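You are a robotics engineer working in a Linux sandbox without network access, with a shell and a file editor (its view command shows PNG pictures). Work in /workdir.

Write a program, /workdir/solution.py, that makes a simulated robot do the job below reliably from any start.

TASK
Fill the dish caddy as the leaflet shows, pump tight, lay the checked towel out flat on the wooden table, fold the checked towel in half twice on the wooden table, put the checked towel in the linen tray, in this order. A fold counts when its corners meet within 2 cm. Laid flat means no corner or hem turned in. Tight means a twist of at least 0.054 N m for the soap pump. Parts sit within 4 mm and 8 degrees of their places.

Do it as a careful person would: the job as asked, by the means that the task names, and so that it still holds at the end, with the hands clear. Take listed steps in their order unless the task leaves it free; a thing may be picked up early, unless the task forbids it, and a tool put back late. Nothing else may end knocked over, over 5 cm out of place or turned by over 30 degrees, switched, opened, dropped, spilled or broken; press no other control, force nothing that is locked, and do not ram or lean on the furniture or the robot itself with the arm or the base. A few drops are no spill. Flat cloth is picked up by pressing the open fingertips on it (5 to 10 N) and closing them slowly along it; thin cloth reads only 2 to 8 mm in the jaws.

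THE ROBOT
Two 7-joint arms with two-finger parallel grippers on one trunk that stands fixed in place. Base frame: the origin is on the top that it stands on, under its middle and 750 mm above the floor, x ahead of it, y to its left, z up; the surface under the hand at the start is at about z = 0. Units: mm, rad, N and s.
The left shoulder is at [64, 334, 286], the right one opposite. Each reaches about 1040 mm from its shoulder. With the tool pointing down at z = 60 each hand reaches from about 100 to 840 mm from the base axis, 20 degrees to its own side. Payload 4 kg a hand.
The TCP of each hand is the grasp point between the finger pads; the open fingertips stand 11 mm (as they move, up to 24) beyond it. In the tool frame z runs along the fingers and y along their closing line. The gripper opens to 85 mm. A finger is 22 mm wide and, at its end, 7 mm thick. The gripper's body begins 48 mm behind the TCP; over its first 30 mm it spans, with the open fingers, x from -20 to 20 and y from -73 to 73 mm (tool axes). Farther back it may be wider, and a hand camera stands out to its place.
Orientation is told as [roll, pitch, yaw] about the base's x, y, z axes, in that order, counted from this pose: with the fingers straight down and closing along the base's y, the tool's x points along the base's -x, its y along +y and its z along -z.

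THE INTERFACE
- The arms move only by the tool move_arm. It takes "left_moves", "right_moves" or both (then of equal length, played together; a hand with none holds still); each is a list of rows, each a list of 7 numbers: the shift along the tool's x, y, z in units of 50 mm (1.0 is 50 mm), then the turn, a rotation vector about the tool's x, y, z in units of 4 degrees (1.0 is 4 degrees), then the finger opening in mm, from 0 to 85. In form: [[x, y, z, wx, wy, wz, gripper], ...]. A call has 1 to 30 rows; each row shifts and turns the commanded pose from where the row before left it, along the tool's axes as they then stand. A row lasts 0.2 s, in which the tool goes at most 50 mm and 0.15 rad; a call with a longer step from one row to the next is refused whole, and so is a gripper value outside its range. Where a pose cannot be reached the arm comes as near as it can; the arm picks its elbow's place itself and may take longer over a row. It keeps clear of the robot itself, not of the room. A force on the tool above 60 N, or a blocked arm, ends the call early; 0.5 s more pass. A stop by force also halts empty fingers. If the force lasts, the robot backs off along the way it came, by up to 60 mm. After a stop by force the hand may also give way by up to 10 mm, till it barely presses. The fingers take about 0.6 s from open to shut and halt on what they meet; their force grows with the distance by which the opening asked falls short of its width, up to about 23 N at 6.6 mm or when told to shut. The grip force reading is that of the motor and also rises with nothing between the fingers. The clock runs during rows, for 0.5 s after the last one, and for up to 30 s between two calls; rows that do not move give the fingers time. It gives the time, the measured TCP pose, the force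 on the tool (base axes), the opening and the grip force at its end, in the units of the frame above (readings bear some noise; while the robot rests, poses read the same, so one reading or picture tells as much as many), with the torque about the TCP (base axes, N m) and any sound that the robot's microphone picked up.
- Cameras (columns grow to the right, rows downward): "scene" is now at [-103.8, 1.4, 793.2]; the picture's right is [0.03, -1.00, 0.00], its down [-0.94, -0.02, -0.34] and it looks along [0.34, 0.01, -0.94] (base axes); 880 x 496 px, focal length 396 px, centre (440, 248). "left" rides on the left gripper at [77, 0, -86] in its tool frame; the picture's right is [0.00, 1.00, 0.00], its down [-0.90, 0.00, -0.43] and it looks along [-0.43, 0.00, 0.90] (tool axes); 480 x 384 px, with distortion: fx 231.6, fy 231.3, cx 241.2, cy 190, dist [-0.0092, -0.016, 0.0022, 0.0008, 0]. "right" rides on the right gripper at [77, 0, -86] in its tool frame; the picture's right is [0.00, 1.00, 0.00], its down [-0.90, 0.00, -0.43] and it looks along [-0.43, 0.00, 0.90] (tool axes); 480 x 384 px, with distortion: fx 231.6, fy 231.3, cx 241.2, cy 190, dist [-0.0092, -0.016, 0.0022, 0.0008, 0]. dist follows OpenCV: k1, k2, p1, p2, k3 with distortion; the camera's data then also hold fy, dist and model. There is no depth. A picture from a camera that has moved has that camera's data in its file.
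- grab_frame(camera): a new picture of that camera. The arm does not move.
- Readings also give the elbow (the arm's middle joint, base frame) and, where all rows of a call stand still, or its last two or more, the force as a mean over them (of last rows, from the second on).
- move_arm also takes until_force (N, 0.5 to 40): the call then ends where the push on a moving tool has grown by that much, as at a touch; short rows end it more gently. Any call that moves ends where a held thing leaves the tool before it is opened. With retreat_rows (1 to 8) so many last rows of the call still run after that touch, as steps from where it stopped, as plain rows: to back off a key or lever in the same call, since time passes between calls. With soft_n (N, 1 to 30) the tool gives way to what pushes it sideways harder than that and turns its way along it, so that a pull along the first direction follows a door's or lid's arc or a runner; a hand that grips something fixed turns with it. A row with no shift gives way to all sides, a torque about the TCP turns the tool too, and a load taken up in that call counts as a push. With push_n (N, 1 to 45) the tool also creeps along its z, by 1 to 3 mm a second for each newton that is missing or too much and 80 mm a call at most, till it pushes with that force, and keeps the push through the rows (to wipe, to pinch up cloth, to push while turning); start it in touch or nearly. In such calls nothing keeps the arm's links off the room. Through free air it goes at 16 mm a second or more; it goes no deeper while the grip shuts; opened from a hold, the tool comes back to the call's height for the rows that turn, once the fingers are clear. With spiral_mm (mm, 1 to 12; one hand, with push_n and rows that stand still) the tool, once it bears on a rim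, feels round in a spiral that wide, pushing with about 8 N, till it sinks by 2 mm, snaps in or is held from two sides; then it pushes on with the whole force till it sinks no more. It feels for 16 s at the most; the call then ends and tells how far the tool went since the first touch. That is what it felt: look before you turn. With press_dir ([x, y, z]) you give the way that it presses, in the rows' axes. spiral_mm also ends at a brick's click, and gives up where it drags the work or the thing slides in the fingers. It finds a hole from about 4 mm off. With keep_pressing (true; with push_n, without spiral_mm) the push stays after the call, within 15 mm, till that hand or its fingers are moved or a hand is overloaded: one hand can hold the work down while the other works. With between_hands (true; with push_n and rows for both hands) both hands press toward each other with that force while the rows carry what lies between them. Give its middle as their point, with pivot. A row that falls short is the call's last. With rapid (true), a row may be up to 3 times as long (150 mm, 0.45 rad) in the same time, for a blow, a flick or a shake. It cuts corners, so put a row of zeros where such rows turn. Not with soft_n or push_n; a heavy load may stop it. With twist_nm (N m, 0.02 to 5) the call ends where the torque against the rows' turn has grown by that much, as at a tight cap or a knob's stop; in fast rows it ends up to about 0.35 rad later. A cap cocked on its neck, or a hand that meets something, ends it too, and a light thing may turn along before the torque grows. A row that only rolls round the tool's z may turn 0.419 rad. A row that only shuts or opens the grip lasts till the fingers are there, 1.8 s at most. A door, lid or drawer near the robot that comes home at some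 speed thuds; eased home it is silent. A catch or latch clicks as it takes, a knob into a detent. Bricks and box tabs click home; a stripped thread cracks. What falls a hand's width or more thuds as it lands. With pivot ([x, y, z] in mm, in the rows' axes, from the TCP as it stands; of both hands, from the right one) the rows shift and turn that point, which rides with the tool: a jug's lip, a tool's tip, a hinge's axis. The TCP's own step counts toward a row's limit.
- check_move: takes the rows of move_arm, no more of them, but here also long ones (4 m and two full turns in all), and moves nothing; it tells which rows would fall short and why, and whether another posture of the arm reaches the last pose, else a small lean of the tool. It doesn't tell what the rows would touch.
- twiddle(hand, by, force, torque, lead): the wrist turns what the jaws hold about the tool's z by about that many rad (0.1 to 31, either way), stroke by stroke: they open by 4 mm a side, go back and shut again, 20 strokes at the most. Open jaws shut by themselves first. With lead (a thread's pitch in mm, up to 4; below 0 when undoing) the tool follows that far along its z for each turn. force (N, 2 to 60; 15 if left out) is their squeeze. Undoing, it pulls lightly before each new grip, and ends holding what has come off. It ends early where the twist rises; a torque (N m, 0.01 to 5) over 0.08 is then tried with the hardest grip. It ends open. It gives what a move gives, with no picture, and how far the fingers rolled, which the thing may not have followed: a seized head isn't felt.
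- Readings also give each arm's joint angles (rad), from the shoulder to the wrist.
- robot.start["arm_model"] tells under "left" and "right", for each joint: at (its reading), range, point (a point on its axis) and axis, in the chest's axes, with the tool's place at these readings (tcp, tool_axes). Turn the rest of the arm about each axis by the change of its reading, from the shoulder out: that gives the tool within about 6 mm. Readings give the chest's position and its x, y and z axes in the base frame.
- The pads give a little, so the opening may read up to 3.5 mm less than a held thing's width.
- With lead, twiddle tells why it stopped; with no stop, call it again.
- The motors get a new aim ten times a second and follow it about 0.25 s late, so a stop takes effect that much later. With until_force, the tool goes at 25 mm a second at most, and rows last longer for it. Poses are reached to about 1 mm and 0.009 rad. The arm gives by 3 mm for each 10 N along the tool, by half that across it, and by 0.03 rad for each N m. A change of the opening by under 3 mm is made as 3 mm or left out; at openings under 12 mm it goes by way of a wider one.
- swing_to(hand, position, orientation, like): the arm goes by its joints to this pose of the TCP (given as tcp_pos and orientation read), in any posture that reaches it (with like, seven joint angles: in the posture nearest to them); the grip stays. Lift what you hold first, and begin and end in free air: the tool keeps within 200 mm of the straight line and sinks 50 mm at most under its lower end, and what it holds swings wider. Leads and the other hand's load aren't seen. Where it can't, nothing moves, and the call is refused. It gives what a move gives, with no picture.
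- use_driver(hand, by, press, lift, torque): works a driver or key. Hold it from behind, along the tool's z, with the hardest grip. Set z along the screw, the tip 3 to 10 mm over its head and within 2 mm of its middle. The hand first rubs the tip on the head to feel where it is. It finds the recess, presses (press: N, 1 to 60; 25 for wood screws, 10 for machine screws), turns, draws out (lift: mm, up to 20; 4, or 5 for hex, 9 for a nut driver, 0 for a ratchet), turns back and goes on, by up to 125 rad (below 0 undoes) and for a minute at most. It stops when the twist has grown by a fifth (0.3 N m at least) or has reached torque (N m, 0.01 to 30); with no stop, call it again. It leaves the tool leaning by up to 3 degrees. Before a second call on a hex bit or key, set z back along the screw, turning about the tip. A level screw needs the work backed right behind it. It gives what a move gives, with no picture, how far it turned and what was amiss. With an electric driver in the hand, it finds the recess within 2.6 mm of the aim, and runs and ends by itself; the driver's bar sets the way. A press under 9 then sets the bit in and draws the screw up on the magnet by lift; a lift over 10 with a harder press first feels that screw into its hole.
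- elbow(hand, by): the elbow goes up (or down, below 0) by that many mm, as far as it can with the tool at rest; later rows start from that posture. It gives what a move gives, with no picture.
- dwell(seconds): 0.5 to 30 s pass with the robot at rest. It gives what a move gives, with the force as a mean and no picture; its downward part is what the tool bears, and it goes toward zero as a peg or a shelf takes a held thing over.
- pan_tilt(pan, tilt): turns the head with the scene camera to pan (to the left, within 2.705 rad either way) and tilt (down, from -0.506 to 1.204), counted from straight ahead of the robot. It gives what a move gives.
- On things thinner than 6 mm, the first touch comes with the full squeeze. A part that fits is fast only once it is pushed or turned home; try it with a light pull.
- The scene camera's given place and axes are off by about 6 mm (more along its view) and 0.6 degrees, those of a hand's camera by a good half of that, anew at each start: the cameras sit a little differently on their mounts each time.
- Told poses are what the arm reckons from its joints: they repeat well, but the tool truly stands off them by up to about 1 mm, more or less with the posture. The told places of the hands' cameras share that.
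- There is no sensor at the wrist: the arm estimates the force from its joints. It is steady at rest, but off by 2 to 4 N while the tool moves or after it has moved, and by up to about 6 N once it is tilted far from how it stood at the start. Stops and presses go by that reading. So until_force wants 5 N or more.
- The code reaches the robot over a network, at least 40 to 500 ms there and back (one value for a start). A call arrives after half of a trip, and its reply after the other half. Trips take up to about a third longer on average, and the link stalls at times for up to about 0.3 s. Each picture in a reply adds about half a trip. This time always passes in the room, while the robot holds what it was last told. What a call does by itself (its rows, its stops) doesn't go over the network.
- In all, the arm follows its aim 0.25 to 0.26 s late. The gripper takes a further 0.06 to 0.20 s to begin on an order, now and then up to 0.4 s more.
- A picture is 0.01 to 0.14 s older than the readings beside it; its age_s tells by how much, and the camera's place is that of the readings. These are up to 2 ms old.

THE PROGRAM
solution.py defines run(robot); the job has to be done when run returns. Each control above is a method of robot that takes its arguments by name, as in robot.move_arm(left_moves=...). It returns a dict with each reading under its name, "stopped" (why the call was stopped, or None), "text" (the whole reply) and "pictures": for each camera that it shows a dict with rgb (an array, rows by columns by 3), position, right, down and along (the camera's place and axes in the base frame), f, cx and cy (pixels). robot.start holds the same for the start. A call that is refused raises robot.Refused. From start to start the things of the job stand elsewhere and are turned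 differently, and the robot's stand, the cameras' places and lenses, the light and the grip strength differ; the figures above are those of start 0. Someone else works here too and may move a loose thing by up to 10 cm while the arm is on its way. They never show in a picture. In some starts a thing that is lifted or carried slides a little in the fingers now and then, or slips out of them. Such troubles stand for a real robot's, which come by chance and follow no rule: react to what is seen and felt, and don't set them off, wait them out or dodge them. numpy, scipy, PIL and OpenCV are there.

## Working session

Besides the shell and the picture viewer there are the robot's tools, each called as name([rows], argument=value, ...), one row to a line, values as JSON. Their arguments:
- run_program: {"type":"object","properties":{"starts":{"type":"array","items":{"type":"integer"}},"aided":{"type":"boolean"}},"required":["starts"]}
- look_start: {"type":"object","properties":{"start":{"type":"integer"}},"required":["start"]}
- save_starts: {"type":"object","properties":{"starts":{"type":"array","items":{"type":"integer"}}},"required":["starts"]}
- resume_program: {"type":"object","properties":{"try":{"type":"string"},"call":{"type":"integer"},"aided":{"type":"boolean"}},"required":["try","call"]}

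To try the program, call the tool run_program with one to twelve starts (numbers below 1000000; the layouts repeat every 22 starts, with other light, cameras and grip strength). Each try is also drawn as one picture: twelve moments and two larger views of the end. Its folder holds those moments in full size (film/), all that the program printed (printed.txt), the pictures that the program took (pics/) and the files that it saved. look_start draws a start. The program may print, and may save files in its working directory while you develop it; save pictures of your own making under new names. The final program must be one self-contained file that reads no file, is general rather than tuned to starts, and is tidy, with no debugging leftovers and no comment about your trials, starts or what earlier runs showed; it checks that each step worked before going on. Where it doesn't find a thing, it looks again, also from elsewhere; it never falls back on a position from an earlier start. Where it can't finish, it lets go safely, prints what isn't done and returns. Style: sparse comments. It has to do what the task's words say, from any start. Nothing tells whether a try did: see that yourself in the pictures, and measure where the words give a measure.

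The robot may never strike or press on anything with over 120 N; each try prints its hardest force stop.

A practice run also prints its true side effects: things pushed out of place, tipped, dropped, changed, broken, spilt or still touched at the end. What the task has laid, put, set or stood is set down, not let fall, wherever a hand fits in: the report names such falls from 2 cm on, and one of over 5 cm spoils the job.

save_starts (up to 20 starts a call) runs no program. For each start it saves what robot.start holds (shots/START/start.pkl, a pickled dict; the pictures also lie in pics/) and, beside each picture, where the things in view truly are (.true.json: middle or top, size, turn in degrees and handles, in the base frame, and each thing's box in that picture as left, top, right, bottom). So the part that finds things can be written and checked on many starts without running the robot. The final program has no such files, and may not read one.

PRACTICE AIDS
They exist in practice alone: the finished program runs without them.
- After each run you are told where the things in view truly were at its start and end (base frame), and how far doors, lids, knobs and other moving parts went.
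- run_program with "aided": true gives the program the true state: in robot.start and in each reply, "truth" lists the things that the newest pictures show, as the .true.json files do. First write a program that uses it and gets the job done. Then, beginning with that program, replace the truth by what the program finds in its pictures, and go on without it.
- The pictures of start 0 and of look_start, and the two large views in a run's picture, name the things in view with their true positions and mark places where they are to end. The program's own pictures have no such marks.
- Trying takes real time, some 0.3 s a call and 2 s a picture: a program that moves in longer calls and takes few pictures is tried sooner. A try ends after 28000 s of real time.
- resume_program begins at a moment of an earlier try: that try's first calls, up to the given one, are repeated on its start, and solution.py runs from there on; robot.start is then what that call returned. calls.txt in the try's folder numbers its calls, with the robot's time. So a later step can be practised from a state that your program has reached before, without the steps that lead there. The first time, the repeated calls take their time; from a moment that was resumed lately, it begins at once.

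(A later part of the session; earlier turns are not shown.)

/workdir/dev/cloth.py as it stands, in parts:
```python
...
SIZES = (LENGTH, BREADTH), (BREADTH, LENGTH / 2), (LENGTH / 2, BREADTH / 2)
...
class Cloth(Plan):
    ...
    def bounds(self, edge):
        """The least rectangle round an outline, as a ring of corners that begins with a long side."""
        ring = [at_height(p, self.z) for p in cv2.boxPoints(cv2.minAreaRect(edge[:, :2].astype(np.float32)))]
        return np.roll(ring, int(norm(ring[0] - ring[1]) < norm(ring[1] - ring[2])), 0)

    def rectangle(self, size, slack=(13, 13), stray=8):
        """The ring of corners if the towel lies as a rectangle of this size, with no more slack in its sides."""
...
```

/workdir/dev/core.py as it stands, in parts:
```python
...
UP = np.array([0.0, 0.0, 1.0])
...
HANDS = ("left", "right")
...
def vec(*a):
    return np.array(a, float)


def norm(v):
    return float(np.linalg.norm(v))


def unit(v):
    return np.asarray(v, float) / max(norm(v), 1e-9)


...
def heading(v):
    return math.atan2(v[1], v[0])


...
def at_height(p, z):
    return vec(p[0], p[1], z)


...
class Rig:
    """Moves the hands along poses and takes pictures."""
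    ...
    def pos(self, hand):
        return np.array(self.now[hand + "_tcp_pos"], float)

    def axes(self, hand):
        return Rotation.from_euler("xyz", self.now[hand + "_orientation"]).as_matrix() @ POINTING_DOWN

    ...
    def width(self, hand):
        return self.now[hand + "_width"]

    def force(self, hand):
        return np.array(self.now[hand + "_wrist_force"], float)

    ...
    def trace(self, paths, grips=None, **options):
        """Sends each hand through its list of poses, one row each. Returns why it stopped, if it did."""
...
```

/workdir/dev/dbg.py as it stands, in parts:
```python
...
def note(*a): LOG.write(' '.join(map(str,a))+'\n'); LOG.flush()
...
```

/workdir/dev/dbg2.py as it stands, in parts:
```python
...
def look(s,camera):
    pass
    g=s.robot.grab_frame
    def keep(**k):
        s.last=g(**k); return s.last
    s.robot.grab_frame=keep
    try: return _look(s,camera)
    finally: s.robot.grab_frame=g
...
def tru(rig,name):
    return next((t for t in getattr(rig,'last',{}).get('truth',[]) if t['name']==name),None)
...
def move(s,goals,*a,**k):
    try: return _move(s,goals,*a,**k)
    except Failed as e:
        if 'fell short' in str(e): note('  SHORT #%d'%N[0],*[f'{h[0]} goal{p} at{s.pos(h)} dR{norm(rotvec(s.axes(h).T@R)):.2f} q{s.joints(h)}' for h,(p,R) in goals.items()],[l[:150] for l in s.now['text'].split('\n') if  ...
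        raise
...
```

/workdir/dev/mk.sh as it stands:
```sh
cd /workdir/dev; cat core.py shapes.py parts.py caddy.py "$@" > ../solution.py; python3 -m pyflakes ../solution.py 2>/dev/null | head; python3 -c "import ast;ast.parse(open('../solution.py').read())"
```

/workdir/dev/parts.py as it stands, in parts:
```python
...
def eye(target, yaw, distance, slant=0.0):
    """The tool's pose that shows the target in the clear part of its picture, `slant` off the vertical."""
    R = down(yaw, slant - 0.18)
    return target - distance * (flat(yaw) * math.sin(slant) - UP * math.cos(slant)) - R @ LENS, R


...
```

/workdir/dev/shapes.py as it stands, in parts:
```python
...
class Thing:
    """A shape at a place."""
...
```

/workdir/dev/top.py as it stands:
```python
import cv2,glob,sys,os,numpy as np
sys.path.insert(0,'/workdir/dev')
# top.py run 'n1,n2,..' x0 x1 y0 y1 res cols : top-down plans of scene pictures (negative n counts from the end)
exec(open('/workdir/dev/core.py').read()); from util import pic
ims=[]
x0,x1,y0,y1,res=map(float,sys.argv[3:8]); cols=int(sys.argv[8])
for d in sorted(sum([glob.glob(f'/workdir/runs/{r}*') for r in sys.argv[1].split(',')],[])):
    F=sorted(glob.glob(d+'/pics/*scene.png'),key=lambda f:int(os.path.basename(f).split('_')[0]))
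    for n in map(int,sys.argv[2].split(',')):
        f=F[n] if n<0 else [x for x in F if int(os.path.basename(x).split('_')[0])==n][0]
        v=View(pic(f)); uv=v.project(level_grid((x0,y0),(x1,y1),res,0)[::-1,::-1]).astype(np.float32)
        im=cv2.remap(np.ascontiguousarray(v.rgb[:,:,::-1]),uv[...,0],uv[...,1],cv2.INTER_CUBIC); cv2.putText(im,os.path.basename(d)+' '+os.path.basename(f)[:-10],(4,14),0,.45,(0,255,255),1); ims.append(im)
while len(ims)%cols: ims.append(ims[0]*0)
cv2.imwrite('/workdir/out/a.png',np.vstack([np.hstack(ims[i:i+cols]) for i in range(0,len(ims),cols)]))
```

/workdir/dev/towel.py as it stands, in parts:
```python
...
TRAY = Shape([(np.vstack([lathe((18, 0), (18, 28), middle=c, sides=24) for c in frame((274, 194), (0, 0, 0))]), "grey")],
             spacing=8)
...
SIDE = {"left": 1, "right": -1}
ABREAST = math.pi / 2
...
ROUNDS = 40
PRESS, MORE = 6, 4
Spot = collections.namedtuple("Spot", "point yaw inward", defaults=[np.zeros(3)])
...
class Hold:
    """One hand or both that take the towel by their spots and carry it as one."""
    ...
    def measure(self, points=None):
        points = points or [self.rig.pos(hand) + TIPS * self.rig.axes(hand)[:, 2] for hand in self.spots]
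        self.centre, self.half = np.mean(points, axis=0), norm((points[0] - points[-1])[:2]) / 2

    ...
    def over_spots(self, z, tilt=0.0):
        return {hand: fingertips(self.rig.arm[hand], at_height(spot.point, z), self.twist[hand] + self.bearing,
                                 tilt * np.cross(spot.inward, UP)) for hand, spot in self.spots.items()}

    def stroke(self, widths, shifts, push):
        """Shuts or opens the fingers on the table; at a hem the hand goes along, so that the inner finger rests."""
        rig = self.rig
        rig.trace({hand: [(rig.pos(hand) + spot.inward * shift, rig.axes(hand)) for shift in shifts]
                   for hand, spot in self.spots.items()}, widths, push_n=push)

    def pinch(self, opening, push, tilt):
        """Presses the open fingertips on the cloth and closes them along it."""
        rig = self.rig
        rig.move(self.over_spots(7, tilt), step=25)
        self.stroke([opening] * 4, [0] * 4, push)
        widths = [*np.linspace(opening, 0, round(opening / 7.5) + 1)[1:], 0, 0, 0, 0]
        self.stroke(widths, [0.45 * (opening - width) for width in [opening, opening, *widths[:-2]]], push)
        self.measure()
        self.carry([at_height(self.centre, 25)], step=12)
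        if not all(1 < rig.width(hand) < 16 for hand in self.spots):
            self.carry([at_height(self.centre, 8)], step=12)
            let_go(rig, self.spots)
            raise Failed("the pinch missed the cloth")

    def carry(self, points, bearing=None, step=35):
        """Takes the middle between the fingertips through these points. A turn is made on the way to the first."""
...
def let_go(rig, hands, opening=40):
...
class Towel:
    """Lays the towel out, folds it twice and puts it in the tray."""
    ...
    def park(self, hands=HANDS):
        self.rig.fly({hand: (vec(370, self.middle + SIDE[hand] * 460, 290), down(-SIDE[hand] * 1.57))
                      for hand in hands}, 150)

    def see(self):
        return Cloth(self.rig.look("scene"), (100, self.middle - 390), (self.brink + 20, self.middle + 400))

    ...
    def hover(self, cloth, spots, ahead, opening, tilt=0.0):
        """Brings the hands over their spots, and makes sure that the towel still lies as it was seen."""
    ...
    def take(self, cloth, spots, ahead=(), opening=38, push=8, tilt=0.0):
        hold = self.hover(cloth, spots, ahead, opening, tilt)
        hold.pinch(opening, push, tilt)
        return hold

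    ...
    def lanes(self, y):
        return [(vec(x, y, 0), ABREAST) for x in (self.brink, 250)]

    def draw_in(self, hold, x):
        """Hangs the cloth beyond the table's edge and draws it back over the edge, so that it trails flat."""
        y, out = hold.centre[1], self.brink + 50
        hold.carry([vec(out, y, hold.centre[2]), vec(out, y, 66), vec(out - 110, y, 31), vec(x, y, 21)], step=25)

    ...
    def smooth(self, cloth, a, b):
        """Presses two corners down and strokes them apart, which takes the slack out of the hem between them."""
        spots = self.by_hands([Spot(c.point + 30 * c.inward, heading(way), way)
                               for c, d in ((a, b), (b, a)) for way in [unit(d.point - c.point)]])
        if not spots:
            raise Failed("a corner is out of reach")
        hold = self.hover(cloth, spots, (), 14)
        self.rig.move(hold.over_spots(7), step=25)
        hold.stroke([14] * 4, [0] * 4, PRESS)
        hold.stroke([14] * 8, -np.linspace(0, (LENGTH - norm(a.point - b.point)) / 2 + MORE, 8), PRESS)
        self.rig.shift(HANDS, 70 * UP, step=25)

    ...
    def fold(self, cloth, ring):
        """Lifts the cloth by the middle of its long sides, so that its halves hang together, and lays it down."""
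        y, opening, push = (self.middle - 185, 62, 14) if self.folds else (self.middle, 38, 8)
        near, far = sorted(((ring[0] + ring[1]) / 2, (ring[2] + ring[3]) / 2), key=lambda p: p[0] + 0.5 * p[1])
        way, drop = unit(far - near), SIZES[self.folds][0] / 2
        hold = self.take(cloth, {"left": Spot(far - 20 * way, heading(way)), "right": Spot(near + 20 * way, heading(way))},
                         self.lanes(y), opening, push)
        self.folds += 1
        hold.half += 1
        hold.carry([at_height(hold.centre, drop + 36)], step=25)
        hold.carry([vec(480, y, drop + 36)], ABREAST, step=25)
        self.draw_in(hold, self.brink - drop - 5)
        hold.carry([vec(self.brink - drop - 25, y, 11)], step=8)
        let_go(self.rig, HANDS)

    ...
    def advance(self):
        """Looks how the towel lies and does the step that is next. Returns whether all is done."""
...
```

resume_program(try="047_start0", call=247, aided=true)

```text
start 0: the program ran to its end; ended at 722 s after 114 calls; force stops 0; side effects: none; picture: runs/048_start0/film.png
truly, at the start (base frame, mm): drip cup middle [484.0, -642.0, 23.0], turned -109.0 degrees; palm brush middle [516.0, -540.0, 41.0], turned -167.0 degrees; dish sponge middle [353.0, -680.0, 32.0], turned -57.0 degrees; soap flask middle [346.0, -587.0, 57.0], turned 87.0 degrees; soap pump middle [433.0, -488.0, 20.0], turned -148.0 degrees; checked towel middle [363.0, -236.0, 21.0], its own corners [[432.0, -297.0, 1.0], [440.0, -201.0, 21.0], [220.0, -204.0, 1.0], [291.0, -288.0, 1.0]], 20% lying open; wooden table top [165.0, -230.0, 0.0], turned -90.0 degrees; towel tray top [382.0, 102.0, 4.0], turned 89.0 degrees; linen tray middle [382.0, 102.0, 14.0], turned 89.0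 degrees; caddy board middle [365.0, -560.0, 35.0], turned 90.0 degrees; dish caddy middle [260.0, -560.0, 22.0], turned 90.0 degrees
truly, at the end (base frame, mm): drip cup middle [484.0, -642.0, 23.0], turned -109.0 degrees; palm brush middle [516.0, -540.0, 41.0], turned -167.0 degrees; dish sponge middle [353.0, -680.0, 32.0], turned -57.0 degrees; soap flask middle [346.0, -587.0, 57.0], turned 87.0 degrees; soap pump middle [433.0, -488.0, 20.0], turned -148.0 degrees; checked towel middle [378.0, 105.0, 10.0], its own corners [[489.0, 13.0, 5.0], [482.0, 34.0, 7.0], [500.0, 38.0, 5.0], [496.0, 25.0, 11.0]], 26% lying open; wooden table top [165.0, -230.0, 0.0], turned -90.0 degrees; towel tray top [379.0, 102.0, 4.0], turned 90.0 degrees; caddy board middle [365.0, -560.0, 35.0], turned 90.0 degrees; dish caddy middle [260.0, -560.0, 22.0], turned 90.0 degrees; caddy leaflet middle [35.0, -664.0, 133.0], turned 89.0 degrees; linen tray middle [379.0, 102.0, 14.0], turned 90.0 degrees
```

```bash
cd /workdir; grep -v '^chk\|^moved? 0.00' runs/048*/log.txt; python3 dev/top.py 048 -1 150 620 -420 330 1.2 1
```

```text
see #3 t479 a0.97 [[221, -288], [543, -304], [556, 179], [227, 178]] TRUE [[223, 180, 7], [551, 180, 6], [545, -305, 4], [220, -295, 5]] 0.96 13.0
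rect (492.0, 328.0) [-20.3  -5.4  -2.2  -3.1] stray 5.9
rect (492.0, 328.0) [-20.3  -5.4  -2.2  -3.1] stray 5.9
>> smooth #3
see #13 t494 a0.99 [[219, -301], [545, -304], [555, 178], [225, 186]] TRUE [[222, 186, 4], [551, 180, 6], [546, -305, 4], [217, -306, 5]] 0.98 9.0
rect (492.0, 328.0) [-3.6 -4.5 -5.7 -3.3] stray 5.3
rect (492.0, 328.0) [-3.6 -4.5 -5.7 -3.3] stray 5.3
>> fold #13
pinch #23 l[523. -61.] y180 w40.5/0.1 r[239. -60.] y180 w39.9/0.0
>> towel: the pinch missed the cloth
see #27 t523 a0.96 [[227, -299], [556, -285], [564, 161], [231, 183]] TRUE [[228, 183, 4], [560, 162, 6], [559, -286, 4], [225, -303, 5]] 0.95 22.0
rect (492.0, 328.0) [ -9.8   1.3 -41.3   3.7] stray 9.5
rect (492.0, 328.0) [ -9.8   1.3 -41.3   3.7] stray 9.5
>> lay_out #27
pinch #34 l[548. 139.] y172 w2.4/22.8 r[ 541. -262.] y184 w2.4/23.0
see #44 t559 a1.00 [[221, -288], [550, -282], [543, 205], [212, 194]] TRUE [[209, 195, 5], [540, 205, 6], [553, -286, 3], [219, -292, 6]] 1.0 9.0
rect (492.0, 328.0) [-9.4  2.3 -1.8  2.6] stray 3.6
rect (492.0, 328.0) [-9.4  2.3 -1.8  2.6] stray 3.6
>> fold #44
pinch #51 l[523. -39.] y182 w2.4/22.6 r[233. -48.] y182 w2.4/16.7
see #60 t599 a0.51 [[287, -211], [521, -209], [527, 123], [284, 123]] TRUE [[520, -214, 1], [523, 120, 1], [526, 124, 4], [524, -208, 8]] 0.52 13.0 GAPS [10, 6]
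rect (328.0, 246.0) [ 7.2 -2.4  4.6 -0.5] stray 3.5
>> fold #60
pinch #67 l[508. -44.] y180 w3.9/23.1 r[304. -44.] y180 w3.6/22.3
see #77 t645 a0.24 [[368, -349], [523, -359], [515, -111], [355, -109]] TRUE [[524, -119, 3], [524, -128, 3], [512, -115, 1], [510, -108, 11]] 0.26 27.0 GAPS [9, 13, 20, 18, 26, 12]
rect (246.0, 164.0) [-3.9 -6.3  2.7 -4. ] stray 3.8
tray #83 [389.  370.7   0. ] 89.5 s0.50
tray #94 [380.6 102.2  -0. ] 89.7 s0.77 [379.0, 102.0, 14.0] 90.0
see #96 t680 a0.24 [[368, -349], [524, -359], [515, -111], [356, -109]] TRUE [[524, -119, 3], [524, -128, 3], [512, -115, 1], [510, -108, 11]] 0.26 27.0 GAPS [9, 13, 20, 18, 26, 12]
in tray [133.1 448.2   2. ] [-16.4 -16.8]
rect (246.0, 164.0) [-3.8 -6.2  2.5 -4.2] stray 3.7
tray #99 [380.6 102.2  -0. ] 89.6 s0.77 [379.0, 102.0, 14.0] 90.0
>> stow #99
pinch #106 l[ 365. -130.] y271 w3.9/23.4 r[ 370. -326.] y271 w3.9/22.9
see #114 t721 a0.29 [[501, 25]] TRUE [[489, 13, 5], [482, 34, 7], [500, 38, 5], [496, 25, 11]] 0.26 30.0 GAPS [22, 27, 15, 19, 17, 15]
in tray [125.4  88.4   2. ] [-2.1 -7.2]
>> DONE
```

View /workdir/out/a.png

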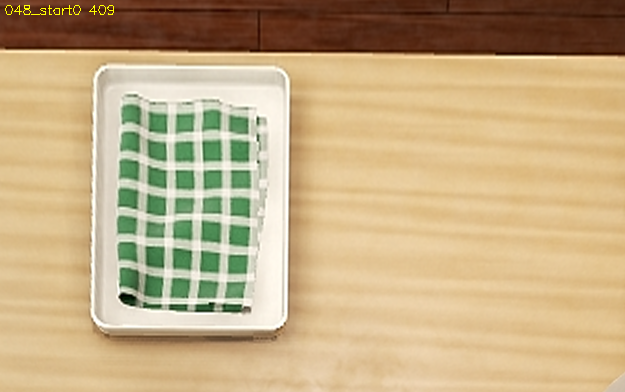

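```bash
cd /workdir/dev; grep -n "" ../runs/048*/calls.txt | sed -n '300,312p' | cut -c1-150; cat > run_x.py <<'E'
def setup(robot):
    rig=Rig(robot); t=Towel(rig,-45); t.brink=566
    rig.offset['scene']=vec(-0.9,-3.4,-2.3,9.4,-2.9,-3.); t.tray.aside=True; t.tray.home=Thing(TRAY,(382,102,0)); return t
def cor(rig):
    rig.look('scene'); return np.array(tru(rig,'checked towel')['own_corners'])
E
cat > e1.py <<'E'
def run(robot):
    t=setup(robot); rig=t.rig
    for opening,push,rate_ in ((62,14,7.5),(62,28,7.5),(62,7,7.5),(62,14,20),(62,14,3.2),(40,28,7.5)):
        t.park(); cloth=t.see(); ring=cloth.bounds(cloth.edge)
        near, far = sorted(((ring[0] + ring[1]) / 2, (ring[2] + ring[3]) / 2), key=lambda p: p[0] + 0.5 * p[1]); way=unit(far-near)
        hold=t.hover(cloth,{"left": Spot(far - 20 * way, heading(way)), "right": Spot(near + 20 * way, heading(way))},(),opening)
        c0=cor(rig); note('VAR',opening,push,rate_,c0.astype(int).tolist())
        rig.move(hold.over_spots(7), step=25); f0=[rig.force(h)[2] for h in HANDS]
        hold.stroke([opening]*4,[0]*4,push); note(' F',f0,[rig.force(h)[2] for h in HANDS],[rig.pos(h)[2] for h in HANDS])
        w=opening
        for goal in (opening*2/3,opening/3,0):
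            ws=list(np.linspace(w,goal,max(1,round((w-goal)/rate_))+1)[1:])+[goal]*2; w=goal
            hold.stroke(ws,[0]*len(ws),push); note('  w',[rig.width(h) for h in HANDS],(cor(rig)-c0)[:,1],'F',[rig.force(h)[2] for h in HANDS])
        with contextlib.suppress(Slipped): hold.stroke([0]*2,[0]*2,push)
        with contextlib.suppress(Slipped): hold.stroke([*np.linspace(13,opening+8,8),opening+8,opening+8],[0]*10,push)
        let_go(rig,HANDS,opening+8)
E
sh mk.sh cloth.py towel.py dbg.py dbg2.py run_x.py e1.py
```

```text
300:300 580.6 s move_arm
301:301 587.6 s move_arm
302:302 589.0 s move_arm
303:303 590.9 s move_arm
304:304 592.2 s move_arm
305:305 593.3 s move_arm
306:306 598.9 s move_arm
307:307 599.1 s grab_frame
308:308 602.5 s move_arm
309:309 603.6 s move_arm
310:310 603.8 s grab_frame
311:311 605.2 s move_arm
312:312 607.8 s move_arm
```

resume_program(try="048_start0", call=307, aided=true)

```text
start 0: the program crashed; ended at 678 s after 38 calls; force stops 0; side effects: towel tray was pushed out of place; picture: runs/049_start0/film.png
truly, at the start (base frame, mm): drip cup middle [484.0, -642.0, 23.0], turned -109.0 degrees; palm brush middle [516.0, -540.0, 41.0], turned -167.0 degrees; dish sponge middle [353.0, -680.0, 32.0], turned -57.0 degrees; soap flask middle [346.0, -587.0, 57.0], turned 87.0 degrees; soap pump middle [433.0, -488.0, 20.0], turned -148.0 degrees; checked towel middle [363.0, -236.0, 21.0], its own corners [[432.0, -297.0, 1.0], [440.0, -201.0, 21.0], [220.0, -204.0, 1.0], [291.0, -288.0, 1.0]], 20% lying open; wooden table top [165.0, -230.0, 0.0], turned -90.0 degrees; towel tray top [382.0, 102.0, 4.0], turned 89.0 degrees; linen tray middle [382.0, 102.0, 14.0], turned 89.0 degrees; caddy board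 middle [365.0, -560.0, 35.0], turned 90.0 degrees; dish caddy middle [260.0, -560.0, 22.0], turned 90.0 degrees
truly, at the end (base frame, mm): dish sponge middle [353.0, -680.0, 32.0], turned -57.0 degrees; soap pump middle [433.0, -488.0, 20.0], turned -148.0 degrees; checked towel middle [407.0, -47.0, 4.0], its own corners [[516.0, -201.0, 1.0], [525.0, 97.0, 1.0], [527.0, 98.0, 5.0], [520.0, -188.0, 8.0]], 45% lying open; wooden table top [165.0, -230.0, 0.0], turned -90.0 degrees; towel tray top [386.0, 370.0, 4.0], turned 90.0 degrees; linen tray middle [386.0, 370.0, 14.0], turned 90.0 degrees
Traceback (most recent call last):
  File "solution.py", line 1921, in run
    let_go(rig,HANDS,opening+8)
    ~~~~~~^^^^^^^^^^^^^^^^^^^^^
  File "solution.py", line 1568, in let_go
    rig.shift(hands, 70 * UP, step=25)
    ~~~~~~~~~^^^^^^^^^^^^^^^^^^^^^^^^^
  File "solution.py", line 333, in shift
    return self.move({h: (self.pos(h) + by, self.axes(h)) for h in hands}, **options)
           ~~~~~~~~~^^^^^^^^^^^^^^^^^^^^^^^^^^^^^^^^^^^^^^^^^^^^^^^^^^^^^^^^^^^^^^^^^
  File "solution.py", line 1893, in move
    try: return _move(s,goals,*a,**k)
                ~~~~~^^^^^^^^^^^^^^^^
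  File "solution.py", line 329, in move
    raise Failed(f"the {hand} hand fell short of its goal")
<run_path>.Failed: the left hand fell short of its goal
```

```bash
cd /workdir; grep -v '^chk\|^moved? 0.00\|^see' runs/049*/log.txt
```

```text
VAR 62 14 7.5 [[520, -214, 1], [523, 120, 1], [526, 124, 4], [524, -208, 8]]
 F [np.float64(-0.3), np.float64(2.2)] [np.float64(11.9), np.float64(6.0)] [np.float64(20.3), np.float64(20.3)]
  w [39.3, 40.8] [  8. -12. -12.   8.] F [np.float64(14.1), np.float64(12.6)]
  w [21.3, 20.1] [ 17. -22. -24.  20.] F [np.float64(13.2), np.float64(14.6)]
  w [7.2, 7.2] [ 19. -22. -29.  25.] F [np.float64(13.7), np.float64(15.4)]
VAR 62 28 7.5 [[518, -216, 1], [523, 118, 1], [529, 116, 5], [524, -204, 8]]
 F [np.float64(0.5), np.float64(2.8)] [np.float64(18.4), np.float64(23.8)] [np.float64(19.9), np.float64(19.5)]
  w [44.1, 43.2] [  3. -17. -17.   3.] F [np.float64(29.5), np.float64(25.6)]
  w [21.9, 21.9] [ 15. -28. -26.  16.] F [np.float64(27.0), np.float64(28.8)]
  w [12.3, 12.0] [ 15. -30. -27.  16.] F [np.float64(26.7), np.float64(28.3)]
  SHORT #37 l goal[517.9 -47.5  56.6] at[514.5 -45.1  40.2] dR0.01 q[ 0.9  1.   0.4  1.3 -0.4  1.  -0.4] r goal[305.3 -41.2  55.9] at[303.8 -43.   44.4] dR0.01 q[ 0.5  0.7 -0.5  2.1  0.5  0.5  1.8] ["left joints allow a turn about the tool's z of: [4.363, -0.524]", "right joints allow a turn about the tool's z of: [6.283, -1.92]"]
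```

```bash
cd /workdir/dev; python3 - <<'E'
s=open('towel.py').read()
old=s[s.index("        rig.move(self.over_spots(7, tilt), step=25)\n        self.stroke([opening]"):s.index("        self.measure()\n        self.carry([at_height(self.centre, 25)]")]
new='''        self.press(opening, push, tilt)
        widths = [*[opening] * 3, *np.linspace(opening, 0, round(opening / 7.5) + 1), 0, 0, 0, 0]
        self.stroke(widths, [0.45 * (opening - width) for width in [opening, opening, *widths[:-2]]], push)
'''
s=s.replace(old,new)
s=s.replace('''    def pinch(self, opening''','''    def press(self, opening, push, tilt=0.0):
        self.rig.move(self.over_spots(6, tilt), step=25)
        self.stroke([opening] * 6, [0] * 6, push)

    def pinch(self, opening''')
s=s.replace('''        self.rig.move(hold.over_spots(7), step=25)
        hold.stroke([14] * 4, [0] * 4, PRESS)
''','''        hold.press(14, PRESS)
''')
s=s.replace("(self.middle - 185, 62, 14) if","(self.middle - 185, *FOLD2) if").replace("PRESS, MORE = 6, 4","PRESS, MORE, FOLD2 = 6, 4, (62, 21)")
open('towel.py','w').write(s)
s=open('dbg2.py').read()
s+='''
_stroke=Hold.stroke
def stroke(s,w,*a):
    f0=[s.rig.force(h)[2] for h in s.spots]
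    try: return _stroke(s,w,*a)
    finally:
        if VERB: note('   stroke',np.array(f0),'->',np.array([s.rig.force(h)[2] for h in s.spots]),'z',np.array([s.rig.pos(h)[2] for h in s.spots]),'w',[s.rig.width(h) for h in s.spots])
Hold.stroke=stroke
VERB=0
def offs(rig,tag=''):
    """corner offsets about their mean: u toward the free edge, v along the crease"""
    rig.look('scene'); t=tru(rig,'checked towel'); c=np.array(t['own_corners']); m=c.mean(0)
    d=(m-np.array(t['centre']))[:2]; k=int(abs(d[0])>abs(d[1])); u=np.eye(3)[k]*np.sign(d[k]); v=np.eye(3)[1-k]*np.sign(d[1-k])
    o=np.argsort(c[:,2],kind='stable'); gap=max(norm(a-b) for a,b in itertools.combinations(c,2))
    note('OFFS',tag,'u',((c-m)@u).round().astype(int),'v',((c-m)@v).round().astype(int),'z',c[:,2].astype(int),'max %.0f'%gap,'top',t['top_z'])
'''
open('dbg2.py','w').write(s)
E
cat > e1.py <<'E'
def run(robot):
    global VERB; VERB=1
    t=setup(robot); rig=t.rig; t.folds=1
    dr=Towel.draw_in
    def di(s,hold,x): note('hang z',cor(rig)[:,2]); dr(s,hold,x)
    Towel.draw_in=di
    t.advance(); t.park(); offs(rig); t.advance()
E
sh mk.sh cloth.py towel.py dbg.py dbg2.py run_x.py e1.py
```

```text
(no output)
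```

resume_program(try="048_start0", call=307, aided=true)

```text
start 0: the program crashed; ended at 619 s after 9 calls; force stops 0; side effects: towel tray was pushed out of place; green towel is still touched; picture: runs/050_start0/film.png
truly, at the start (base frame, mm): drip cup middle [484.0, -642.0, 23.0], turned -109.0 degrees; palm brush middle [516.0, -540.0, 41.0], turned -167.0 degrees; dish sponge middle [353.0, -680.0, 32.0], turned -57.0 degrees; soap flask middle [346.0, -587.0, 57.0], turned 87.0 degrees; soap pump middle [433.0, -488.0, 20.0], turned -148.0 degrees; checked towel middle [363.0, -236.0, 21.0], its own corners [[432.0, -297.0, 1.0], [440.0, -201.0, 21.0], [220.0, -204.0, 1.0], [291.0, -288.0, 1.0]], 20% lying open; wooden table top [165.0, -230.0, 0.0], turned -90.0 degrees; towel tray top [382.0, 102.0, 4.0], turned 89.0 degrees; linen tray middle [382.0, 102.0, 14.0], turned 89.0 degrees; caddy board middle [365.0, -560.0, 35.0], turned 90.0 degrees; dish caddy middle [260.0, -560.0, 22.0], turned 90.0 degrees
truly, at the end (base frame, mm): dish sponge middle [353.0, -680.0, 32.0], turned -57.0 degrees; soap pump middle [433.0, -488.0, 20.0], turned -148.0 degrees; checked towel middle [409.0, -44.0, 5.0], its own corners [[525.0, -189.0, 1.0], [522.0, 97.0, 1.0], [525.0, 97.0, 5.0], [533.0, -174.0, 8.0]], 44% lying open; wooden table top [165.0, -230.0, 0.0], turned -90.0 degrees; towel tray top [386.0, 370.0, 4.0], turned 90.0 degrees; linen tray middle [386.0, 370.0, 14.0], turned 90.0 degrees
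Traceback (most recent call last):
  File "solution.py", line 1929, in run
    t.advance(); t.park(); offs(rig); t.advance()
    ~~~~~~~~~^^
  File "solution.py", line 1797, in advance
    self.fold(cloth, ring)
    ~~~~~~~~~^^^^^^^^^^^^^
  File "solution.py", line 1879, in g
    show(self,a,k); return f(self,*a,**k)
                           ~^^^^^^^^^^^^^
  File "solution.py", line 1739, in fold
    hold = self.take(cloth, {"left": Spot(far - 20 * way, heading(way)), "right": Spot(near + 20 * way, heading(way))},
  File "solution.py", line 1613, in take
    hold.pinch(opening, push, tilt)
    ~~~~~~~~~~^^^^^^^^^^^^^^^^^^^^^
  File "solution.py", line 1884, in pinch
    try: return _pinch(s,*a)
                ~~~~~~^^^^^^
  File "solution.py", line 1526, in pinch
    self.carry([at_height(self.centre, 25)], step=12)
    ~~~~~~~~~~^^^^^^^^^^^^^^^^^^^^^^^^^^^^^^^^^^^^^^^
  File "solution.py", line 1548, in carry
    raise Failed(stopped or "a hand fell short of its goal")
<run_path>.Failed: a hand fell short of its goal
```

```bash
cd /workdir; grep -v '^chk\|^moved? 0.00\|^tray' runs/050*/log.txt
```

```text
see #2 t601 a0.51 [[287, -211], [521, -209], [527, 123], [284, 123]] TRUE [[520, -214, 1], [523, 120, 1], [526, 124, 4], [524, -208, 8]] 0.52 13.0 GAPS [10, 6]
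rect (328.0, 246.0) [ 7.1 -2.3  4.7 -0.4] stray 3.6
>> fold #2
   stroke [0.9 3.2] -> [21.1 20.5] z [19.6 19.3] w [64.8, 64.5]
   stroke [21.1 20.5] -> [20.7 21.7] z [26.5 26.2] w [6.3, 3.6]
pinch #9 l[508. -44.] y180 w4.8/23.1 r[304. -44.] y180 w3.3/22.5
```

```bash
cd /workdir/dev; python3 - <<'E'
s=open('towel.py').read()
old='''        self.measure()
        self.carry([at_height(self.centre, 25)], step=12)
'''
new='''        self.measure()
        rig.trace({hand: [(rig.pos(hand) + z * UP, rig.axes(hand)) for z in (8, 18, 28)] for hand in self.spots})
        note('   lifted', [rig.pos(h) for h in self.spots], self.centre, self.half, rig.now['text'][:0])
        self.centre = at_height(self.centre, 25)
'''
s=s.replace(old,new)
open('towel.py','w').write(s)
E
sh mk.sh cloth.py towel.py dbg.py dbg2.py run_x.py e1.py
```

```text
(no output)
```

resume_program(try="048_start0", call=307, aided=true)

```text
start 0: the program crashed; ended at 671 s after 31 calls; force stops 0; side effects: towel tray was pushed out of place; picture: runs/051_start0/film.png
truly, at the start (base frame, mm): drip cup middle [484.0, -642.0, 23.0], turned -109.0 degrees; palm brush middle [516.0, -540.0, 41.0], turned -167.0 degrees; dish sponge middle [353.0, -680.0, 32.0], turned -57.0 degrees; soap flask middle [346.0, -587.0, 57.0], turned 87.0 degrees; soap pump middle [433.0, -488.0, 20.0], turned -148.0 degrees; checked towel middle [363.0, -236.0, 21.0], its own corners [[432.0, -297.0, 1.0], [440.0, -201.0, 21.0], [220.0, -204.0, 1.0], [291.0, -288.0, 1.0]], 20% lying open; wooden table top [165.0, -230.0, 0.0], turned -90.0 degrees; towel tray top [382.0, 102.0, 4.0], turned 89.0 degrees; linen tray middle [382.0, 102.0, 14.0], turned 89.0 degrees; caddy board middle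 [365.0, -560.0, 35.0], turned 90.0 degrees; dish caddy middle [260.0, -560.0, 22.0], turned 90.0 degrees
truly, at the end (base frame, mm): drip cup middle [484.0, -642.0, 23.0], turned -109.0 degrees; palm brush middle [516.0, -540.0, 41.0], turned -167.0 degrees; dish sponge middle [353.0, -680.0, 32.0], turned -57.0 degrees; soap flask middle [346.0, -587.0, 57.0], turned 87.0 degrees; soap pump middle [433.0, -488.0, 20.0], turned -148.0 degrees; checked towel middle [454.0, -320.0, 29.0], its own corners [[504.0, -224.0, 4.0], [432.0, -376.0, 1.0], [362.0, -345.0, 1.0], [345.0, -309.0, 1.0]], 17% lying open; wooden table top [165.0, -230.0, 0.0], turned -90.0 degrees; towel tray top [386.0, 370.0, 4.0], turned 90.0 degrees; linen tray middle [386.0, 370.0, 14.0], turned 90.0 degrees
Traceback (most recent call last):
  File "solution.py", line 1931, in run
    t.advance(); t.park(); offs(rig); t.advance()
                                      ~~~~~~~~~^^
  File "solution.py", line 1793, in advance
    self.open_up(cloth)
    ~~~~~~~~~~~~^^^^^^^
  File "solution.py", line 1734, in open_up
    return self.draw_out(cloth)
           ~~~~~~~~~~~~~^^^^^^^
  File "solution.py", line 1881, in g
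    show(self,a,k); return f(self,*a,**k)
                           ~^^^^^^^^^^^^^
  File "solution.py", line 1641, in draw_out
    return self.trail(hand)
           ~~~~~~~~~~^^^^^^
  File "solution.py", line 1627, in trail
    rig.move({hand: fingertips(arm, vec(450, self.middle + start, 545), -side * 2.2)}, ease=True)
    ~~~~~~~~^^^^^^^^^^^^^^^^^^^^^^^^^^^^^^^^^^^^^^^^^^^^^^^^^^^^^^^^^^^^^^^^^^^^^^^^^^^^^^^^^^^^^
  File "solution.py", line 1897, in move
    try: return _move(s,goals,*a,**k)
                ~~~~~^^^^^^^^^^^^^^^^
  File "solution.py", line 321, in move
    stopped = self.trace({h: blend(self.pose(h), goal, fractions, routes[h][1])[0]
  File "solution.py", line 295, in trace
    stopped = self.call("move_arm", **{h + "_moves": r[i:i + 30] for h, r in rows.items()}, **options)
  File "solution.py", line 1823, in g
    r=f(self,*a,**k)
  File "solution.py", line 272, in call
    raise Slipped(stopped)
<run_path>.Slipped: stopped in row 15 (right hand): the held thing left the tool; the commanded pose is now the measured one
```

```bash
cd /workdir; grep -v '^chk\|^moved? 0.00\|^tray' runs/051*/log.txt
```

```text
see #2 t601 a0.51 [[287, -211], [521, -209], [527, 123], [284, 123]] TRUE [[520, -214, 1], [523, 120, 1], [526, 124, 4], [524, -208, 8]] 0.52 13.0 GAPS [10, 6]
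rect (328.0, 246.0) [ 7.1 -2.3  4.6 -0.4] stray 3.6
>> fold #2
   stroke [1.  1.2] -> [19.9 20.3] z [19.3 19.1] w [65.7, 64.8]
   stroke [19.9 20.3] -> [21.2 20.3] z [26.4 26.4] w [12.9, 9.6]
   lifted [array([507.8, -44.1,  40.3]), array([302.4, -44.2,  46.3])] [409.3 -45.4   2.4] 103.18093438216347 
pinch #9 l[508. -44.] y180 w12.0/19.8 r[304. -44.] y180 w3.9/22.6
hang z [15.  1. 49. 61.]
OFFS  u [-117  -72   92   97] v [ 56  38 -38 -57] z [-25 -45   1   8] max 244 top 44.0
see #22 t648 a0.31 [[360, -347], [522, -116], [363, -109]] TRUE [[617, -324, -25], [599, -279, -45], [523, -115, 1], [504, -110, 8]] 0.33 44.0 GAPS [52, 21]
>> draw_out #22
   stroke [1.7] -> [7.9] z [25.4] w [41.1]
   stroke [7.9] -> [8.5] z [27.5] w [6.0]
   lifted [array([ 381.5, -329.7,   53. ])] [ 382.9 -330.5    3.5] 0.0 
pinch #29 r[ 382. -329.] y40 w1.2/23.0
```

```bash
cd /workdir/dev; python3 - <<'E'
s=open('towel.py').read()
a=s.index("        widths = [*[opening] * 3"); b=s.index("        if not all(1 < rig.width(hand) < 16")
new='''        rest = REST if opening > 45 else 0
        widths = [*np.linspace(opening, rest, round((opening - rest) / 7.5) + 1)[1:], *[rest] * (2 if rest else 4)]
        self.stroke(widths, [0.45 * (opening - width) for width in [opening, opening, *widths[:-2]]], push)
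        if rest:
            rig.trace({hand: [(rig.pos(hand) + z * UP, rig.axes(hand)) for z in (UNLOAD / 2, *[UNLOAD] * 5)] for hand in self.spots}, [rest, rest, 0, 0, 0, 0])
            note('   eased', [(rig.pos(h)[2], rig.force(h)[2], rig.width(h)) for h in self.spots])
        self.measure()
        self.carry([at_height(self.centre, 28)], step=12)
'''
s=s[:a]+new+s[b:]
s=s.replace("FOLD2 = 6, 4, (62, 21)","FOLD2, REST, UNLOAD = 6, 4, (62, 14), 22, 9")
open('towel.py','w').write(s)
E
sed -i 's/offs(rig); t.advance()/offs(rig)/' e1.py; sh mk.sh cloth.py towel.py dbg.py dbg2.py run_x.py e1.py
```

```text
(no output)
```

resume_program(try="048_start0", call=307, aided=true)

```text
start 0: the program ran to its end; ended at 650 s after 21 calls; force stops 0; side effects: towel tray was pushed out of place; picture: runs/052_start0/film.png
truly, at the start (base frame, mm): drip cup middle [484.0, -642.0, 23.0], turned -109.0 degrees; palm brush middle [516.0, -540.0, 41.0], turned -167.0 degrees; dish sponge middle [353.0, -680.0, 32.0], turned -57.0 degrees; soap flask middle [346.0, -587.0, 57.0], turned 87.0 degrees; soap pump middle [433.0, -488.0, 20.0], turned -148.0 degrees; checked towel middle [363.0, -236.0, 21.0], its own corners [[432.0, -297.0, 1.0], [440.0, -201.0, 21.0], [220.0, -204.0, 1.0], [291.0, -288.0, 1.0]], 20% lying open; wooden table top [165.0, -230.0, 0.0], turned -90.0 degrees; towel tray top [382.0, 102.0, 4.0], turned 89.0 degrees; linen tray middle [382.0, 102.0, 14.0], turned 89.0 degrees; caddy board middle [365.0, -560.0, 35.0], turned 90.0 degrees; dish caddy middle [260.0, -560.0, 22.0], turned 90.0 degrees
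truly, at the end (base frame, mm): drip cup middle [484.0, -642.0, 23.0], turned -109.0 degrees; palm brush middle [516.0, -540.0, 41.0], turned -167.0 degrees; dish sponge middle [353.0, -680.0, 32.0], turned -57.0 degrees; soap flask middle [346.0, -587.0, 57.0], turned 87.0 degrees; soap pump middle [433.0, -488.0, 20.0], turned -148.0 degrees; checked towel middle [438.0, -229.0, 5.0], its own corners [[524.0, -113.0, 4.0], [522.0, -124.0, 3.0], [511.0, -112.0, 1.0], [509.0, -103.0, 11.0]], 27% lying open; wooden table top [165.0, -230.0, 0.0], turned -90.0 degrees; towel tray top [386.0, 370.0, 4.0], turned 90.0 degrees; caddy board middle [365.0, -560.0, 35.0], turned 90.0 degrees; linen tray middle [386.0, 370.0, 14.0], turned 90.0 degrees; dish caddy middle [260.0, -560.0, 22.0], turned 90.0 degrees; caddy leaflet middle [35.0, -664.0, 133.0], turned 89.0 degrees
```

```bash
cd /workdir; grep -v '^chk\|^moved? 0.00\|^tray\|^see\|^rect' runs/052*/log.txt
```

```text
>> fold #2
   stroke [-0.3  2. ] -> [14.8 14.1] z [19.9 19.6] w [63.9, 63.6]
   stroke [14.8 14.1] -> [14.6 13.9] z [26.4 25.7] w [20.1, 22.5]
   eased [(np.float64(26.9), np.float64(3.6), 4.5), (np.float64(30.4), np.float64(4.3), 7.2)]
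pinch #10 l[508. -44.] y180 w3.9/22.8 r[304. -44.] y180 w3.6/22.9
hang z [47. 46. 56. 70.]
OFFS  u [ 8  6 -6 -8] v [  0 -11   1  10] z [ 4  3  1 11] max 26 top 28.0
```

```bash
cd /workdir/dev; tail -3 ../runs/052*/calls.txt; cat >> run_x.py <<'E'
def grab(t,opening=40,push=11,tilt=0.1,inset=8):
    t.park(); cloth=t.see(); ring=cloth.bounds(cloth.edge)
    r=cloth.rectangle(SIZES[2],(25,25),14); ring=ring if r is None else r
    a, b = min(ring[:2], ring[2:], key=lambda side: side[0][0] + side[1][0])
    along = unit(a - b) * np.sign((a - b)[1]); inward=np.cross(along, UP)
    spots = {hand: Spot((a + b) / 2 + SIDE[hand] * (norm(a - b) / 2 - 23) * along + inset * inward, heading(along), inward) for hand in HANDS}
    return t.take(cloth, spots, [], opening=opening, push=push, tilt=tilt)
def transfer(t,mode,**k):
    hold=grab(t,**k); rig=t.rig; y=hold.centre[1]; offs(rig,'  pinched')
    if mode=='a':
        hold.carry([hold.centre-(50,0,0),at_height(hold.centre-(60,0,0),10)],step=15)
    else:
        hold.carry([at_height(hold.centre,200)],step=20); hold.carry([vec(480,y,200)],ABREAST,step=20); note('  hang z',cor(rig)[:,2])
        if mode=='c':
            t.draw_in(hold,t.brink-170); hold.carry([vec(t.brink-190,y,11)],step=8)
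        else:
            hold.carry([vec(530,y,200)],step=20)
            hold.carry([vec(530-138*math.sin(a)-12*a,y,max(138*math.cos(a),10)) for a in np.linspace(0,1.5,11)],step=20)
            if mode=='b': hold.carry([hold.centre-(20,0,-6),hold.centre-(50,0,0)],step=15)
    offs(rig,'  laid'); let_go(rig,HANDS,26); t.park(); offs(rig,mode)
E
cat > e1.py <<'E'
def run(robot):
    t=setup(robot); rig=t.rig; offs(rig)
    for m in 'acdcbd': transfer(t,m)
E
sh mk.sh cloth.py towel.py dbg.py dbg2.py run_x.py e1.py
```

```text
326 644.7 s elbow
327 650.0 s move_arm
328 650.2 s grab_frame
```

resume_program(try="052_start0", call=328, aided=true)

```text
start 0: the program crashed; ended at 690 s after 24 calls; force stops 0; side effects: towel tray was pushed out of place; picture: runs/053_start0/film.png
truly, at the start (base frame, mm): drip cup middle [484.0, -642.0, 23.0], turned -109.0 degrees; palm brush middle [516.0, -540.0, 41.0], turned -167.0 degrees; dish sponge middle [353.0, -680.0, 32.0], turned -57.0 degrees; soap flask middle [346.0, -587.0, 57.0], turned 87.0 degrees; soap pump middle [433.0, -488.0, 20.0], turned -148.0 degrees; checked towel middle [363.0, -236.0, 21.0], its own corners [[432.0, -297.0, 1.0], [440.0, -201.0, 21.0], [220.0, -204.0, 1.0], [291.0, -288.0, 1.0]], 20% lying open; wooden table top [165.0, -230.0, 0.0], turned -90.0 degrees; towel tray top [382.0, 102.0, 4.0], turned 89.0 degrees; linen tray middle [382.0, 102.0, 14.0], turned 89.0 degrees; caddy board middle [365.0, -560.0, 35.0], turned 90.0 degrees; dish caddy middle [260.0, -560.0, 22.0], turned 90.0 degrees
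truly, at the end (base frame, mm): drip cup middle [484.0, -642.0, 23.0], turned -109.0 degrees; dish sponge middle [353.0, -680.0, 32.0], turned -57.0 degrees; soap flask middle [346.0, -587.0, 57.0], turned 87.0 degrees; soap pump middle [433.0, -488.0, 20.0], turned -148.0 degrees; checked towel middle [385.0, -230.0, 5.0], its own corners [[473.0, -114.0, 3.0], [471.0, -125.0, 2.0], [458.0, -113.0, 1.0], [456.0, -104.0, 11.0]], 26% lying open; wooden table top [165.0, -230.0, 0.0], turned -90.0 degrees; towel tray top [386.0, 370.0, 4.0], turned 90.0 degrees; dish caddy middle [260.0, -560.0, 22.0], turned 90.0 degrees; caddy board middle [365.0, -560.0, 35.0], turned 90.0 degrees; caddy leaflet middle [35.0, -664.0, 133.0], turned 89.0 degrees
Traceback (most recent call last):
  File "solution.py", line 1949, in run
    for m in 'acdcbd': transfer(t,m)
                       ~~~~~~~~^^^^^
  File "solution.py", line 1935, in transfer
    hold=grab(t,**k); rig=t.rig; y=hold.centre[1]; offs(rig,'  pinched')
  File "solution.py", line 1933, in grab
    return t.take(cloth, spots, [], opening=opening, push=push, tilt=tilt)
           ~~~~~~^^^^^^^^^^^^^^^^^^^^^^^^^^^^^^^^^^^^^^^^^^^^^^^^^^^^^^^^^
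  File "solution.py", line 1617, in take
    hold.pinch(opening, push, tilt)
    ~~~~~~~~~~^^^^^^^^^^^^^^^^^^^^^
  File "solution.py", line 1888, in pinch
    try: return _pinch(s,*a)
                ~~~~~~^^^^^^
  File "solution.py", line 1522, in pinch
    self.press(opening, push, tilt)
    ~~~~~~~~~~^^^^^^^^^^^^^^^^^^^^^
  File "solution.py", line 1516, in press
    self.rig.move(self.over_spots(6, tilt), step=25)
    ~~~~~~~~~~~~~^^^^^^^^^^^^^^^^^^^^^^^^^^^^^^^^^^^
  File "solution.py", line 1899, in move
    try: return _move(s,goals,*a,**k)
                ~~~~~^^^^^^^^^^^^^^^^
  File "solution.py", line 329, in move
    raise Failed(f"the {hand} hand fell short of its goal")
<run_path>.Failed: the right hand fell short of its goal
```

```bash
cd /workdir; grep -v '^chk\|^moved? 0.00\|^tray\|^see\|^rect' runs/053*/log.txt
```

```text
OFFS  u [ 8  6 -6 -8] v [  0 -11   1  10] z [ 4  3  1 11] max 26 top 28.0
pinch #10 l[ 368. -132.] y272 w4.5/14.1 r[ 374. -326.] y92 w3.9/6.1
OFFS   pinched u [ 9  6 -7 -8] v [  0 -11   1  10] z [ 3  2  1 11] max 27 top 56.0
OFFS   laid u [ 8  6 -6 -8] v [  0 -11   1  10] z [ 3  2  1 11] max 27 top 42.0
OFFS a u [ 8  6 -6 -8] v [  0 -11   1  10] z [ 3  2  1 11] max 27 top 26.0
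  SHORT #24 l goal[ 313.3 -131.8   29.9] at[ 313.5 -131.3   29.5] dR0.00 q[ 1.3  0.8  0.2  1.6 -0.2  0.7 -2.6] r goal[ 315.2 -325.9   29.9] at[ 316.8 -325.9   43.6] dR0.01 q[-0.5  0.6 -0.7  2.5  1.4  0.4 -3.1] ['right hand out of reach, approached as far as the arm can: row 3 (row 3: joint 4, 7 at its end (1 is at the shoulder); short by 13.0 mm and 0.0 rad)', "left joints allow a turn about the tool's z of: [6.283, -1.222]", "right joints allow a turn about the tool's z of: [0.175, -6.283]"]
pinch #24 l[ 316. -132.] y271 w40.5/0.1 r[ 318. -326.] y91 w40.5/0.0
```

```bash
cd /workdir/dev; sed -i "s/'acdcbd'/'ccdcb'/" e1.py; sh mk.sh cloth.py towel.py dbg.py dbg2.py run_x.py e1.py
```

```text
(no output)
```

resume_program(try="052_start0", call=328, aided=true)

```text
start 0: the program ran to its end; ended at 840 s after 107 calls; force stops 0; side effects: towel tray was pushed out of place; picture: runs/054_start0/film.png
truly, at the start (base frame, mm): drip cup middle [484.0, -642.0, 23.0], turned -109.0 degrees; palm brush middle [516.0, -540.0, 41.0], turned -167.0 degrees; dish sponge middle [353.0, -680.0, 32.0], turned -57.0 degrees; soap flask middle [346.0, -587.0, 57.0], turned 87.0 degrees; soap pump middle [433.0, -488.0, 20.0], turned -148.0 degrees; checked towel middle [363.0, -236.0, 21.0], its own corners [[432.0, -297.0, 1.0], [440.0, -201.0, 21.0], [220.0, -204.0, 1.0], [291.0, -288.0, 1.0]], 20% lying open; wooden table top [165.0, -230.0, 0.0], turned -90.0 degrees; towel tray top [382.0, 102.0, 4.0], turned 89.0 degrees; linen tray middle [382.0, 102.0, 14.0], turned 89.0 degrees; caddy board middle [365.0, -560.0, 35.0], turned 90.0 degrees; dish caddy middle [260.0, -560.0, 22.0], turned 90.0 degrees
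truly, at the end (base frame, mm): drip cup middle [484.0, -642.0, 23.0], turned -109.0 degrees; palm brush middle [516.0, -540.0, 41.0], turned -167.0 degrees; dish sponge middle [353.0, -680.0, 32.0], turned -57.0 degrees; soap flask middle [346.0, -587.0, 57.0], turned 87.0 degrees; soap pump middle [433.0, -488.0, 20.0], turned -148.0 degrees; checked towel middle [377.0, -235.0, 5.0], its own corners [[460.0, -121.0, 6.0], [458.0, -114.0, 7.0], [466.0, -123.0, 1.0], [442.0, -119.0, 11.0]], 25% lying open; wooden table top [165.0, -230.0, 0.0], turned -90.0 degrees; towel tray top [386.0, 370.0, 4.0], turned 90.0 degrees; linen tray middle [386.0, 370.0, 14.0], turned 90.0 degrees; caddy board middle [365.0, -560.0, 35.0], turned 90.0 degrees; dish caddy middle [260.0, -560.0, 22.0], turned 90.0 degrees; caddy leaflet middle [35.0, -664.0, 133.0], turned 89.0 degrees
```

```bash
cd /workdir; grep -v '^chk\|^moved? 0.00\|^tray\|^see\|^rect' runs/054*/log.txt
```

```text
OFFS  u [ 8  6 -6 -8] v [  0 -11   1  10] z [ 4  3  1 11] max 26 top 28.0
pinch #10 l[ 368. -132.] y272 w3.9/23.0 r[ 374. -326.] y92 w3.6/23.2
OFFS   pinched u [ 8  5 -5 -9] v [  0 -11   1  10] z [ 3  3  1 11] max 26 top 55.0
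  hang z [51. 47. 47. 73.]
OFFS   laid u [  4   5   4 -12] v [ 1 -9 -3 12] z [ 3  3  1 10] max 28 top 43.0
OFFS c u [  3   5   4 -12] v [ 1 -9 -3 12] z [ 3  3  1 11] max 28 top 23.0
pinch #31 l[ 372. -136.] y266 w5.1/22.7 r[ 358. -328.] y86 w3.9/22.8
OFFS   pinched u [  4   6   4 -14] v [ 1 -9 -4 11] z [ 3  4  1 11] max 28 top 51.0
  hang z [68. 63. 50. 88.]
OFFS   laid u [  0   2  15 -17] v [ 4 -5 -8 10] z [ 4  4  1 11] max 38 top 40.0
OFFS c u [  0   2  14 -16] v [ 4 -5 -8 10] z [ 4  4  1 11] max 37 top 21.0
pinch #52 l[ 345. -137.] y275 w6.0/15.4 r[ 364. -348.] y95 w3.6/23.0
OFFS   pinched u [  0   2  14 -16] v [ 4 -6 -8 10] z [ 4  4  1 11] max 38 top 44.0
  hang z [47. 45. 30. 66.]
OFFS   laid u [ 8 -2  0 -6] v [-6  4  0  2] z [ 3  7  1 11] max 17 top 29.0
OFFS d u [ 8 -2  1 -6] v [-5  4  0  2] z [ 3  7  1 11] max 18 top 28.0
pinch #73 l[ 367. -135.] y270 w3.9/23.5 r[ 366. -331.] y90 w3.9/22.9
OFFS   pinched u [  6   3   4 -12] v [-4  2  0  2] z [ 4  5  1 12] max 21 top 46.0
  hang z [53. 53. 51. 75.]
OFFS   laid u [  5   5   5 -16] v [-6  3  4 -2] z [ 6  6  1 13] max 25 top 36.0
OFFS c u [  5   6   5 -15] v [-6  3  4 -1] z [ 6  6  1 13] max 24 top 21.0
pinch #94 l[ 367. -138.] y272 w4.8/5.5 r[ 372. -330.] y92 w4.5/13.9
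OFFS   pinched u [  5   5   5 -14] v [-6  4  5 -2] z [ 5  6  1 12] max 23 top 50.0
  hang z [65. 61. 37. 83.]
OFFS   laid u [  4   2  10 -14] v [-2  5 -4  0] z [ 6  6  1 10] max 26 top 38.0
OFFS b u [  4   2  10 -14] v [-2  5 -4  0] z [ 6  7  1 11] max 26 top 27.0
```

```bash
cd /workdir/dev; cat >> run_x.py <<'E'
def fold2(t,inset=8,opening=40,push=11,tilt=0.1,near_old=False,more=1):
    t.park(); cloth=t.see(); ring=cloth.rectangle(SIZES[1],(25,25),14); y=t.middle-185; rig=t.rig
    near, far = sorted(((ring[0] + ring[1]) / 2, (ring[2] + ring[3]) / 2), key=lambda p: p[0] + 0.5 * p[1])
    way, drop = unit(far - near), SIZES[1][0] / 2
    hold = t.take(cloth, {"left": Spot(far - inset * way, heading(way)+math.pi/2,-way), "right": Spot(near + inset * way, heading(way)+math.pi/2,way)}, t.lanes(y), opening, push, tilt)
    note('  pinched',cor(rig).astype(int).tolist())
    hold.half += more
    hold.carry([at_height(hold.centre, drop + 36)], step=25)
    hold.carry([vec(480, y, drop + 36)], ABREAST, step=25); note('  hang',cor(rig).astype(int).tolist())
    t.draw_in(hold, t.brink - drop - 5)
    hold.carry([vec(t.brink - drop - 25, y, 11)], step=8); offs(rig,'  laid')
    let_go(rig, HANDS); t.park(); offs(rig,'fold2')
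E
cat > e1.py <<'E'
def run(robot):
    t=setup(robot); fold2(t)
E
sh mk.sh cloth.py towel.py dbg.py dbg2.py run_x.py e1.py
```

```text
(no output)
```

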